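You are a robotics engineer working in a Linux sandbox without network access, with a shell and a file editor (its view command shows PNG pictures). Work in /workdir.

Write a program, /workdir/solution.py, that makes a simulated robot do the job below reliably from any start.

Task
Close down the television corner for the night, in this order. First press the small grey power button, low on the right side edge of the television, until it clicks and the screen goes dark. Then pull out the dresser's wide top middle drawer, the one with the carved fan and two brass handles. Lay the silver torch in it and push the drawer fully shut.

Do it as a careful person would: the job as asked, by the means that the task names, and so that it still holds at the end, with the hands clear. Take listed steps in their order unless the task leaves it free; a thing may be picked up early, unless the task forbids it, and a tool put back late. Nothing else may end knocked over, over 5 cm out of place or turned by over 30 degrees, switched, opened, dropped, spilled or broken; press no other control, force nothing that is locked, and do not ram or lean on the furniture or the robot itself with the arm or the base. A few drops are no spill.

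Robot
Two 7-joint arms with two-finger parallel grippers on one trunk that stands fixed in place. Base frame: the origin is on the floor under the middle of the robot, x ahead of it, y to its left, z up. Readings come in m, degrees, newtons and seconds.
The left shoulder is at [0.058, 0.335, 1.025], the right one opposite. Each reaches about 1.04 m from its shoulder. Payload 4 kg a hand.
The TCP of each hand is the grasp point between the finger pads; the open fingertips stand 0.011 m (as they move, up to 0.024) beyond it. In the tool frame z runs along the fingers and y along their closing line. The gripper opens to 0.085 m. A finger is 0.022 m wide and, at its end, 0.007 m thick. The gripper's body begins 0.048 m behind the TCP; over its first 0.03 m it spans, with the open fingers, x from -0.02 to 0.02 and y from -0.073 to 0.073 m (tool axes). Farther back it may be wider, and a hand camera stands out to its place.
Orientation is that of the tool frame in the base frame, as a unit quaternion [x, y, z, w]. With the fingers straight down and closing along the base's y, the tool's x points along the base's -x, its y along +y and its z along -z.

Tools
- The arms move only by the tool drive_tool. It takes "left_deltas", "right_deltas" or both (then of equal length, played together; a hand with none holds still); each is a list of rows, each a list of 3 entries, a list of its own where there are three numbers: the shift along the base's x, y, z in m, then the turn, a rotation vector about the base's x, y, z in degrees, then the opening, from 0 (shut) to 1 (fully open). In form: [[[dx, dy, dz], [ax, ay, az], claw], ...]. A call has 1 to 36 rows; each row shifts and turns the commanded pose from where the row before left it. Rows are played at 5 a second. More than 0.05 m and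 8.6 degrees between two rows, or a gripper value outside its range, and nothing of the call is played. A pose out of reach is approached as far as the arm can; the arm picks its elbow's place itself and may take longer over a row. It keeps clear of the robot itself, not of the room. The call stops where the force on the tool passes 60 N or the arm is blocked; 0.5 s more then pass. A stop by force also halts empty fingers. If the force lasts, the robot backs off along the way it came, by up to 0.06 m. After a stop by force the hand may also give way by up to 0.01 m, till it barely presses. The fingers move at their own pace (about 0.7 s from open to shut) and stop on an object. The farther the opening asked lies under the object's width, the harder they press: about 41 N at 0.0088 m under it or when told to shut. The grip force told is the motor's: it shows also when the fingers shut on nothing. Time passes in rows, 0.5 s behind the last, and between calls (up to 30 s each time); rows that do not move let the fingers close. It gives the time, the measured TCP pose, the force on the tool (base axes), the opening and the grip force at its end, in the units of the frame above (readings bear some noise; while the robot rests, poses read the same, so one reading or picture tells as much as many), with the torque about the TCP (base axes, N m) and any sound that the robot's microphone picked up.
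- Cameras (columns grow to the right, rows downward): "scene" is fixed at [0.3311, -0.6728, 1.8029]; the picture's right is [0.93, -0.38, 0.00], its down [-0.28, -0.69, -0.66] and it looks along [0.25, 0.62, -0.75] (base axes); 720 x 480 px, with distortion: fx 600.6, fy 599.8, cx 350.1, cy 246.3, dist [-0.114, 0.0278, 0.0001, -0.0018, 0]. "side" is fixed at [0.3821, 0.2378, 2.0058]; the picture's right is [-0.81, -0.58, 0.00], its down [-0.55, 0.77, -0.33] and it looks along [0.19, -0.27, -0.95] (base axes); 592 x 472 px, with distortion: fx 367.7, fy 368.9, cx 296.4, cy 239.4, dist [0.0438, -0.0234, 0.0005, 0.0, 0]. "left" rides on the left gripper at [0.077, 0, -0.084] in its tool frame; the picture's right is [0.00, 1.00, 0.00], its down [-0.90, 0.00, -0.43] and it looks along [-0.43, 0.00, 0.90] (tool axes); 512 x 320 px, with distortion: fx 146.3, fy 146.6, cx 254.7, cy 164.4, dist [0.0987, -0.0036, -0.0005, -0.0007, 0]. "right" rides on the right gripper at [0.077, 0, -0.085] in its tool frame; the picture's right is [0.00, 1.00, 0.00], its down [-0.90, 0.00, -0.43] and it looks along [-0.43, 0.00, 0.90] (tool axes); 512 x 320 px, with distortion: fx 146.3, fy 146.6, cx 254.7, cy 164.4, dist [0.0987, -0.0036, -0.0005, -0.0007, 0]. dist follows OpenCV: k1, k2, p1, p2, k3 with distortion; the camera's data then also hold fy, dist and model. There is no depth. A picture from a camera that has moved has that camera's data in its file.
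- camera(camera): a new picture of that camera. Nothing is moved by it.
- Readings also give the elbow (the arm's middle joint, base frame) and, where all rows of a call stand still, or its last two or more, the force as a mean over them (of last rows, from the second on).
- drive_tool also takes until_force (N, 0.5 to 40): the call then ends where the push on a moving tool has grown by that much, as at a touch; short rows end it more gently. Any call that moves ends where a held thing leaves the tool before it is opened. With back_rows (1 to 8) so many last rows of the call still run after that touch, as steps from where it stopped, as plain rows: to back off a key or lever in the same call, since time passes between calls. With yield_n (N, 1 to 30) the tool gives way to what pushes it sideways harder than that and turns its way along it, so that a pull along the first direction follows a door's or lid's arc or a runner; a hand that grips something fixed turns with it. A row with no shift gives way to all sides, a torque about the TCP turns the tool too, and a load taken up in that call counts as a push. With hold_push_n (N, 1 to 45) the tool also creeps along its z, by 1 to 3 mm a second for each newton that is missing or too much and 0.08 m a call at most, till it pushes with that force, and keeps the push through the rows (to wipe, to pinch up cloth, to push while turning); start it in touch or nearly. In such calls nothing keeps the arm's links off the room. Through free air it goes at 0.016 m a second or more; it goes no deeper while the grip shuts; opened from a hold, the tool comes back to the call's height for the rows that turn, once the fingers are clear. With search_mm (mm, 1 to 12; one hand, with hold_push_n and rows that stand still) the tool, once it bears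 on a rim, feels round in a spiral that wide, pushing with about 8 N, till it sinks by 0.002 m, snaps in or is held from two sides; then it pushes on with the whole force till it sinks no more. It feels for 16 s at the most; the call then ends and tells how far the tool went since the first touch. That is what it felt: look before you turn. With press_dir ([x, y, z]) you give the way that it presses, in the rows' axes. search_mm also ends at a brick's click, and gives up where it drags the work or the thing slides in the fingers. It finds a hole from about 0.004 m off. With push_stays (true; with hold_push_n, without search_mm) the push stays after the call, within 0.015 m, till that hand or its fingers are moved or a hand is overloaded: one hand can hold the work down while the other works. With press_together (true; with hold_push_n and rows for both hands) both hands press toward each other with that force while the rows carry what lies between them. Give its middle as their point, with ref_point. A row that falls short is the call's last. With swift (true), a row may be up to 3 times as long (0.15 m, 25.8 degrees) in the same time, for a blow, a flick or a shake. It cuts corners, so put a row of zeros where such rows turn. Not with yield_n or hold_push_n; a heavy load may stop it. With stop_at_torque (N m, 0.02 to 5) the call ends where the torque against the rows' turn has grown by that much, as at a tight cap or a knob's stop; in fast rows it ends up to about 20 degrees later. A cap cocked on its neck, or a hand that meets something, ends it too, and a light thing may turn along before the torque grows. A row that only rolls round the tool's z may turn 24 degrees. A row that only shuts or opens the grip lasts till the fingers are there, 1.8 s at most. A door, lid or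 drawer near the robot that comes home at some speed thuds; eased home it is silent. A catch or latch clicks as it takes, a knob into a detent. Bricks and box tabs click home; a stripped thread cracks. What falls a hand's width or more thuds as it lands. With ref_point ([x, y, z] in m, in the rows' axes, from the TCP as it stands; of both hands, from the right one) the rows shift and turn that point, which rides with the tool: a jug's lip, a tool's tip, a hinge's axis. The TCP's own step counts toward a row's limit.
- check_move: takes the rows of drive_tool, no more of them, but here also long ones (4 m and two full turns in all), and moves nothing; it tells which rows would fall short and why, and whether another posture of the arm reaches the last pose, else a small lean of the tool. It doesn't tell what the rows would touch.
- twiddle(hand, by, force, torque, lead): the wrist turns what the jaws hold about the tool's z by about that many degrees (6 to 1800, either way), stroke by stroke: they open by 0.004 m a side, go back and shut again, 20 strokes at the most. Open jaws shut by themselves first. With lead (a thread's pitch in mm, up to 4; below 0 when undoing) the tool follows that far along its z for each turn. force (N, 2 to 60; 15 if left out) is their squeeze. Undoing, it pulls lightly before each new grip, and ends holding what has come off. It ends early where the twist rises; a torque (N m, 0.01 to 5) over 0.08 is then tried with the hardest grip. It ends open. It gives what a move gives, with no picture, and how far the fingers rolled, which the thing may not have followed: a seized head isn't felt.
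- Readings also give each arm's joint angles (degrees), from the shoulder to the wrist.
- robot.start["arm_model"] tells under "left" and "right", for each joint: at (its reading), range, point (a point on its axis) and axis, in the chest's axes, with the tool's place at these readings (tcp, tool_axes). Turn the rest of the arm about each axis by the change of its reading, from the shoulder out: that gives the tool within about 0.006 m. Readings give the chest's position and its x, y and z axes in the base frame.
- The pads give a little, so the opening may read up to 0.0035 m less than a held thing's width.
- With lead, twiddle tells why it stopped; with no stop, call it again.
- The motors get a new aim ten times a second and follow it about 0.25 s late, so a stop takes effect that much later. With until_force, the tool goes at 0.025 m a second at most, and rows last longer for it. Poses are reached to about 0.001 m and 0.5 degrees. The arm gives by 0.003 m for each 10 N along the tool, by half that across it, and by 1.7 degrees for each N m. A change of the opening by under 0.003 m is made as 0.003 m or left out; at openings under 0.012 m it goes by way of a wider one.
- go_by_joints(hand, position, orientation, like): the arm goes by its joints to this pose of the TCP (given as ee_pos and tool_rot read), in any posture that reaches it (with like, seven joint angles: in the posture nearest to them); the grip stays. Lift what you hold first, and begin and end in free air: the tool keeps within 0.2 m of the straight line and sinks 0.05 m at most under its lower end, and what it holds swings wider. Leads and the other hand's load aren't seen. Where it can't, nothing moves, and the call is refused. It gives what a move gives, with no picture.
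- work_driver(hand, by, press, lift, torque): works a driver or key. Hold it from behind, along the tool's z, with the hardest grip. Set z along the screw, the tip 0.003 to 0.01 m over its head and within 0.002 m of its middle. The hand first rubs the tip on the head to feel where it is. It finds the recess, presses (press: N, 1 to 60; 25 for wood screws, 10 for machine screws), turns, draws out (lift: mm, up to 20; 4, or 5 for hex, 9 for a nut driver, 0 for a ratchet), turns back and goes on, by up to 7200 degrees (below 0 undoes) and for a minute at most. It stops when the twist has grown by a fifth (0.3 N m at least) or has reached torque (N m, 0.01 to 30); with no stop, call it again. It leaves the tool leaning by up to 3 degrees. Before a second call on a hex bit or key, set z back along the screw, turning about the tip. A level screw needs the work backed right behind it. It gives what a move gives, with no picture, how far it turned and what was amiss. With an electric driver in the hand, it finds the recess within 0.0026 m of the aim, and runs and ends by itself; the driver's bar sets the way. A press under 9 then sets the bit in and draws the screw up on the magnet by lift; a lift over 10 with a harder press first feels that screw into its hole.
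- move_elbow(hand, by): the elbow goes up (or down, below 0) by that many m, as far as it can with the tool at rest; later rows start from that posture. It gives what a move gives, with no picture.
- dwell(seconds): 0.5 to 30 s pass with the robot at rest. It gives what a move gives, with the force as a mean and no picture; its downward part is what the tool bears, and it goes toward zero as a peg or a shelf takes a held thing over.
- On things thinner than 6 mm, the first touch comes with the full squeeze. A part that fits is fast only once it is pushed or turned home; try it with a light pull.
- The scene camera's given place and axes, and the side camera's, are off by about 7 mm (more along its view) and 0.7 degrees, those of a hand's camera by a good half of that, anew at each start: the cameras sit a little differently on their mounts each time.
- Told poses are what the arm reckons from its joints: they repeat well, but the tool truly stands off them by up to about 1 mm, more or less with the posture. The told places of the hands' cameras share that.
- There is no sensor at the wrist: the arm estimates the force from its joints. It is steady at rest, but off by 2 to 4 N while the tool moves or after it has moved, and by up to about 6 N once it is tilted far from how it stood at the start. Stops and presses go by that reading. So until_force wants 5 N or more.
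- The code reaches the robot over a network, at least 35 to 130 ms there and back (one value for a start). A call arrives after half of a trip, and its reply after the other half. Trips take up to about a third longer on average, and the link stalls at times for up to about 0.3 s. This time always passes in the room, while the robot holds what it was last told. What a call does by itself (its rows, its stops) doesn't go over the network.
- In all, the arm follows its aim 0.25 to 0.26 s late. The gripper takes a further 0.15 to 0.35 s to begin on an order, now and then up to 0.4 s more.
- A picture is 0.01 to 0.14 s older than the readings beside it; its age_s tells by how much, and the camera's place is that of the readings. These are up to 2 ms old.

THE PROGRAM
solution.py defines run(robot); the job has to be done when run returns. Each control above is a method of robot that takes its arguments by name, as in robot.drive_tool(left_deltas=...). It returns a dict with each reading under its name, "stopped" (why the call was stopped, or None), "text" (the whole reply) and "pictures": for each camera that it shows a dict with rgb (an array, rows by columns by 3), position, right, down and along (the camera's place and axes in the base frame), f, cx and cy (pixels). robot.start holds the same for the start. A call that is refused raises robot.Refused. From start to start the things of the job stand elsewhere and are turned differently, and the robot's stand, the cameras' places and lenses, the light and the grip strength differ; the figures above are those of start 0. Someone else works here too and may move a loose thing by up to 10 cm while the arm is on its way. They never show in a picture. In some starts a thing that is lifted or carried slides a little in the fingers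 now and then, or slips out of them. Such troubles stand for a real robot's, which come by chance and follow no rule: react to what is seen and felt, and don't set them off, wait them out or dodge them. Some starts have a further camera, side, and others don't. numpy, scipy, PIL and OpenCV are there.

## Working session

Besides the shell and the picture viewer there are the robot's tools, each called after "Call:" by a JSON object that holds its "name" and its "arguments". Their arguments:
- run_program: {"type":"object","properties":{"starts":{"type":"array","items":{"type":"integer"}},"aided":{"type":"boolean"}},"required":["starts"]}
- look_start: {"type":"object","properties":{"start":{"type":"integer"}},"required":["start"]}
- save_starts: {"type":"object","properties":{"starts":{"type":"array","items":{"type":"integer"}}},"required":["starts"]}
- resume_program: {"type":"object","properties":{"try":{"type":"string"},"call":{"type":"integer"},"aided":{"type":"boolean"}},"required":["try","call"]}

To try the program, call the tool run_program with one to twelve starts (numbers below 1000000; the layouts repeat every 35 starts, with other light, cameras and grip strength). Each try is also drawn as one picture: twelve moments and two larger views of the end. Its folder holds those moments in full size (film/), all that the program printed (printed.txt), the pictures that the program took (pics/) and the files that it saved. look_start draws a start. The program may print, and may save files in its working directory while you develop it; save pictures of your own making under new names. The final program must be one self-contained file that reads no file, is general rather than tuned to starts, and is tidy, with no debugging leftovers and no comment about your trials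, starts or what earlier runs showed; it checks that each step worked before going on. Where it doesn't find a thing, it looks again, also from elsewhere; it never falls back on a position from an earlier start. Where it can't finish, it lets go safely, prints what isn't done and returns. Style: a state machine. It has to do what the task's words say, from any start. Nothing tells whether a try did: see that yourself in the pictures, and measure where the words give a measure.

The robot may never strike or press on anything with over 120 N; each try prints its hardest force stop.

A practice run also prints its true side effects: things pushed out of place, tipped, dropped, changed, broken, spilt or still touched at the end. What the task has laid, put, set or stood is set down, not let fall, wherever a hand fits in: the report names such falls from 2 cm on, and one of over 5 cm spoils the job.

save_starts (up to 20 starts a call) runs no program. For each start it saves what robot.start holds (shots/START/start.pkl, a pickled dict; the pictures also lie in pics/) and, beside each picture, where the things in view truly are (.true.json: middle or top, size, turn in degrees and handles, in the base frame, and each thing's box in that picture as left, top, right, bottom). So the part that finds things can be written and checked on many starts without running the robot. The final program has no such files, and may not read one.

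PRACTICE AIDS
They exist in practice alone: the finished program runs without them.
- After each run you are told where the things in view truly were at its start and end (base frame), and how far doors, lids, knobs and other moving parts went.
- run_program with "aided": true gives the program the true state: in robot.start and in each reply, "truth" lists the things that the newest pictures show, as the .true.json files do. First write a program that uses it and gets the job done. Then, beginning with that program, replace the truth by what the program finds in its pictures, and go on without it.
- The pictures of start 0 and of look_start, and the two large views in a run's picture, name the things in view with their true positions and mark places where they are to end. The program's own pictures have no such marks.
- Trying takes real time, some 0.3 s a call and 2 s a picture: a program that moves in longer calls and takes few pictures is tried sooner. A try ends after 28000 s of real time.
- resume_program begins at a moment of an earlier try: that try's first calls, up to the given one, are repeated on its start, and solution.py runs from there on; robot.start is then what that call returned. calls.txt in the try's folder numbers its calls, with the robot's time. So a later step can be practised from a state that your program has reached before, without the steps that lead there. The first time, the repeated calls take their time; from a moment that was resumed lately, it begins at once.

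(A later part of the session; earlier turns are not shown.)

View /workdir/dev/z.png

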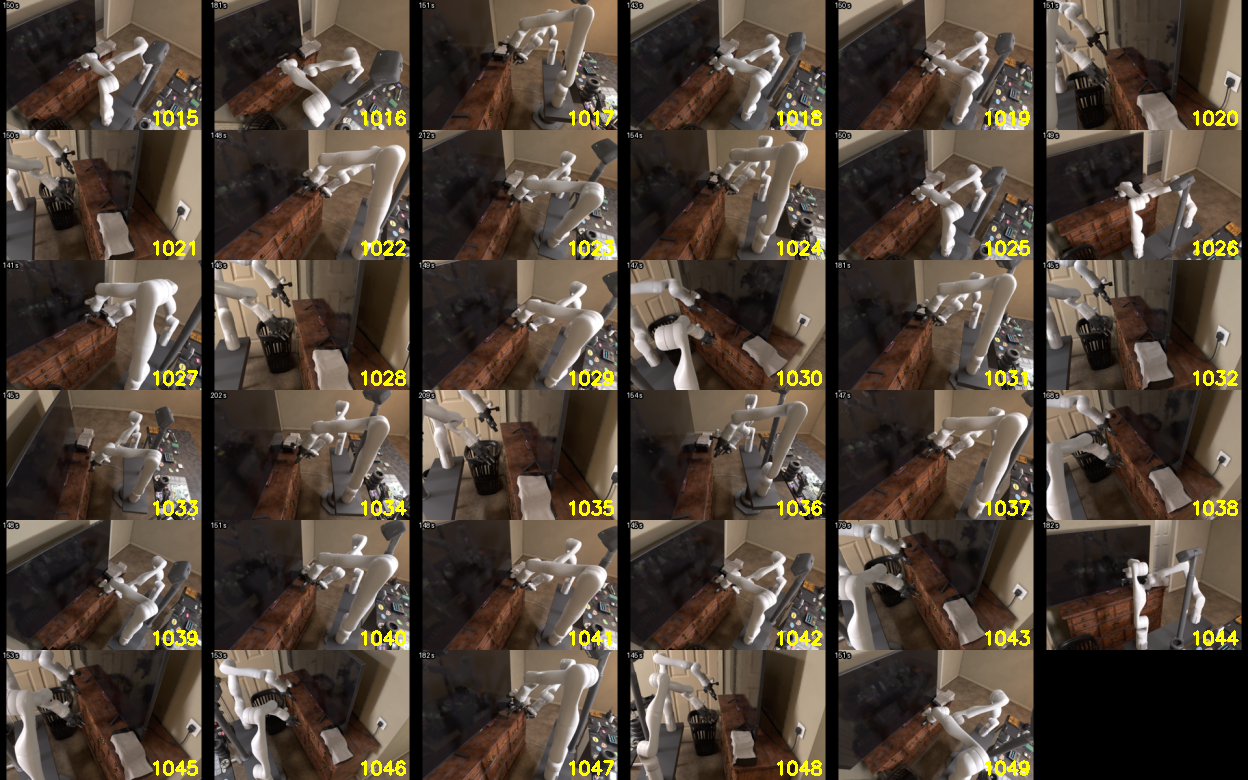

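View /workdir/dev/z2.png

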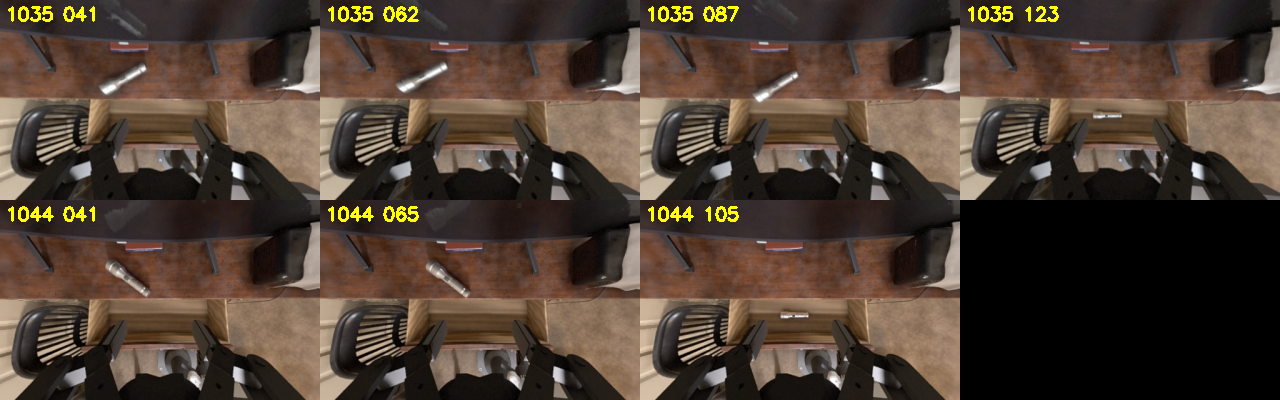

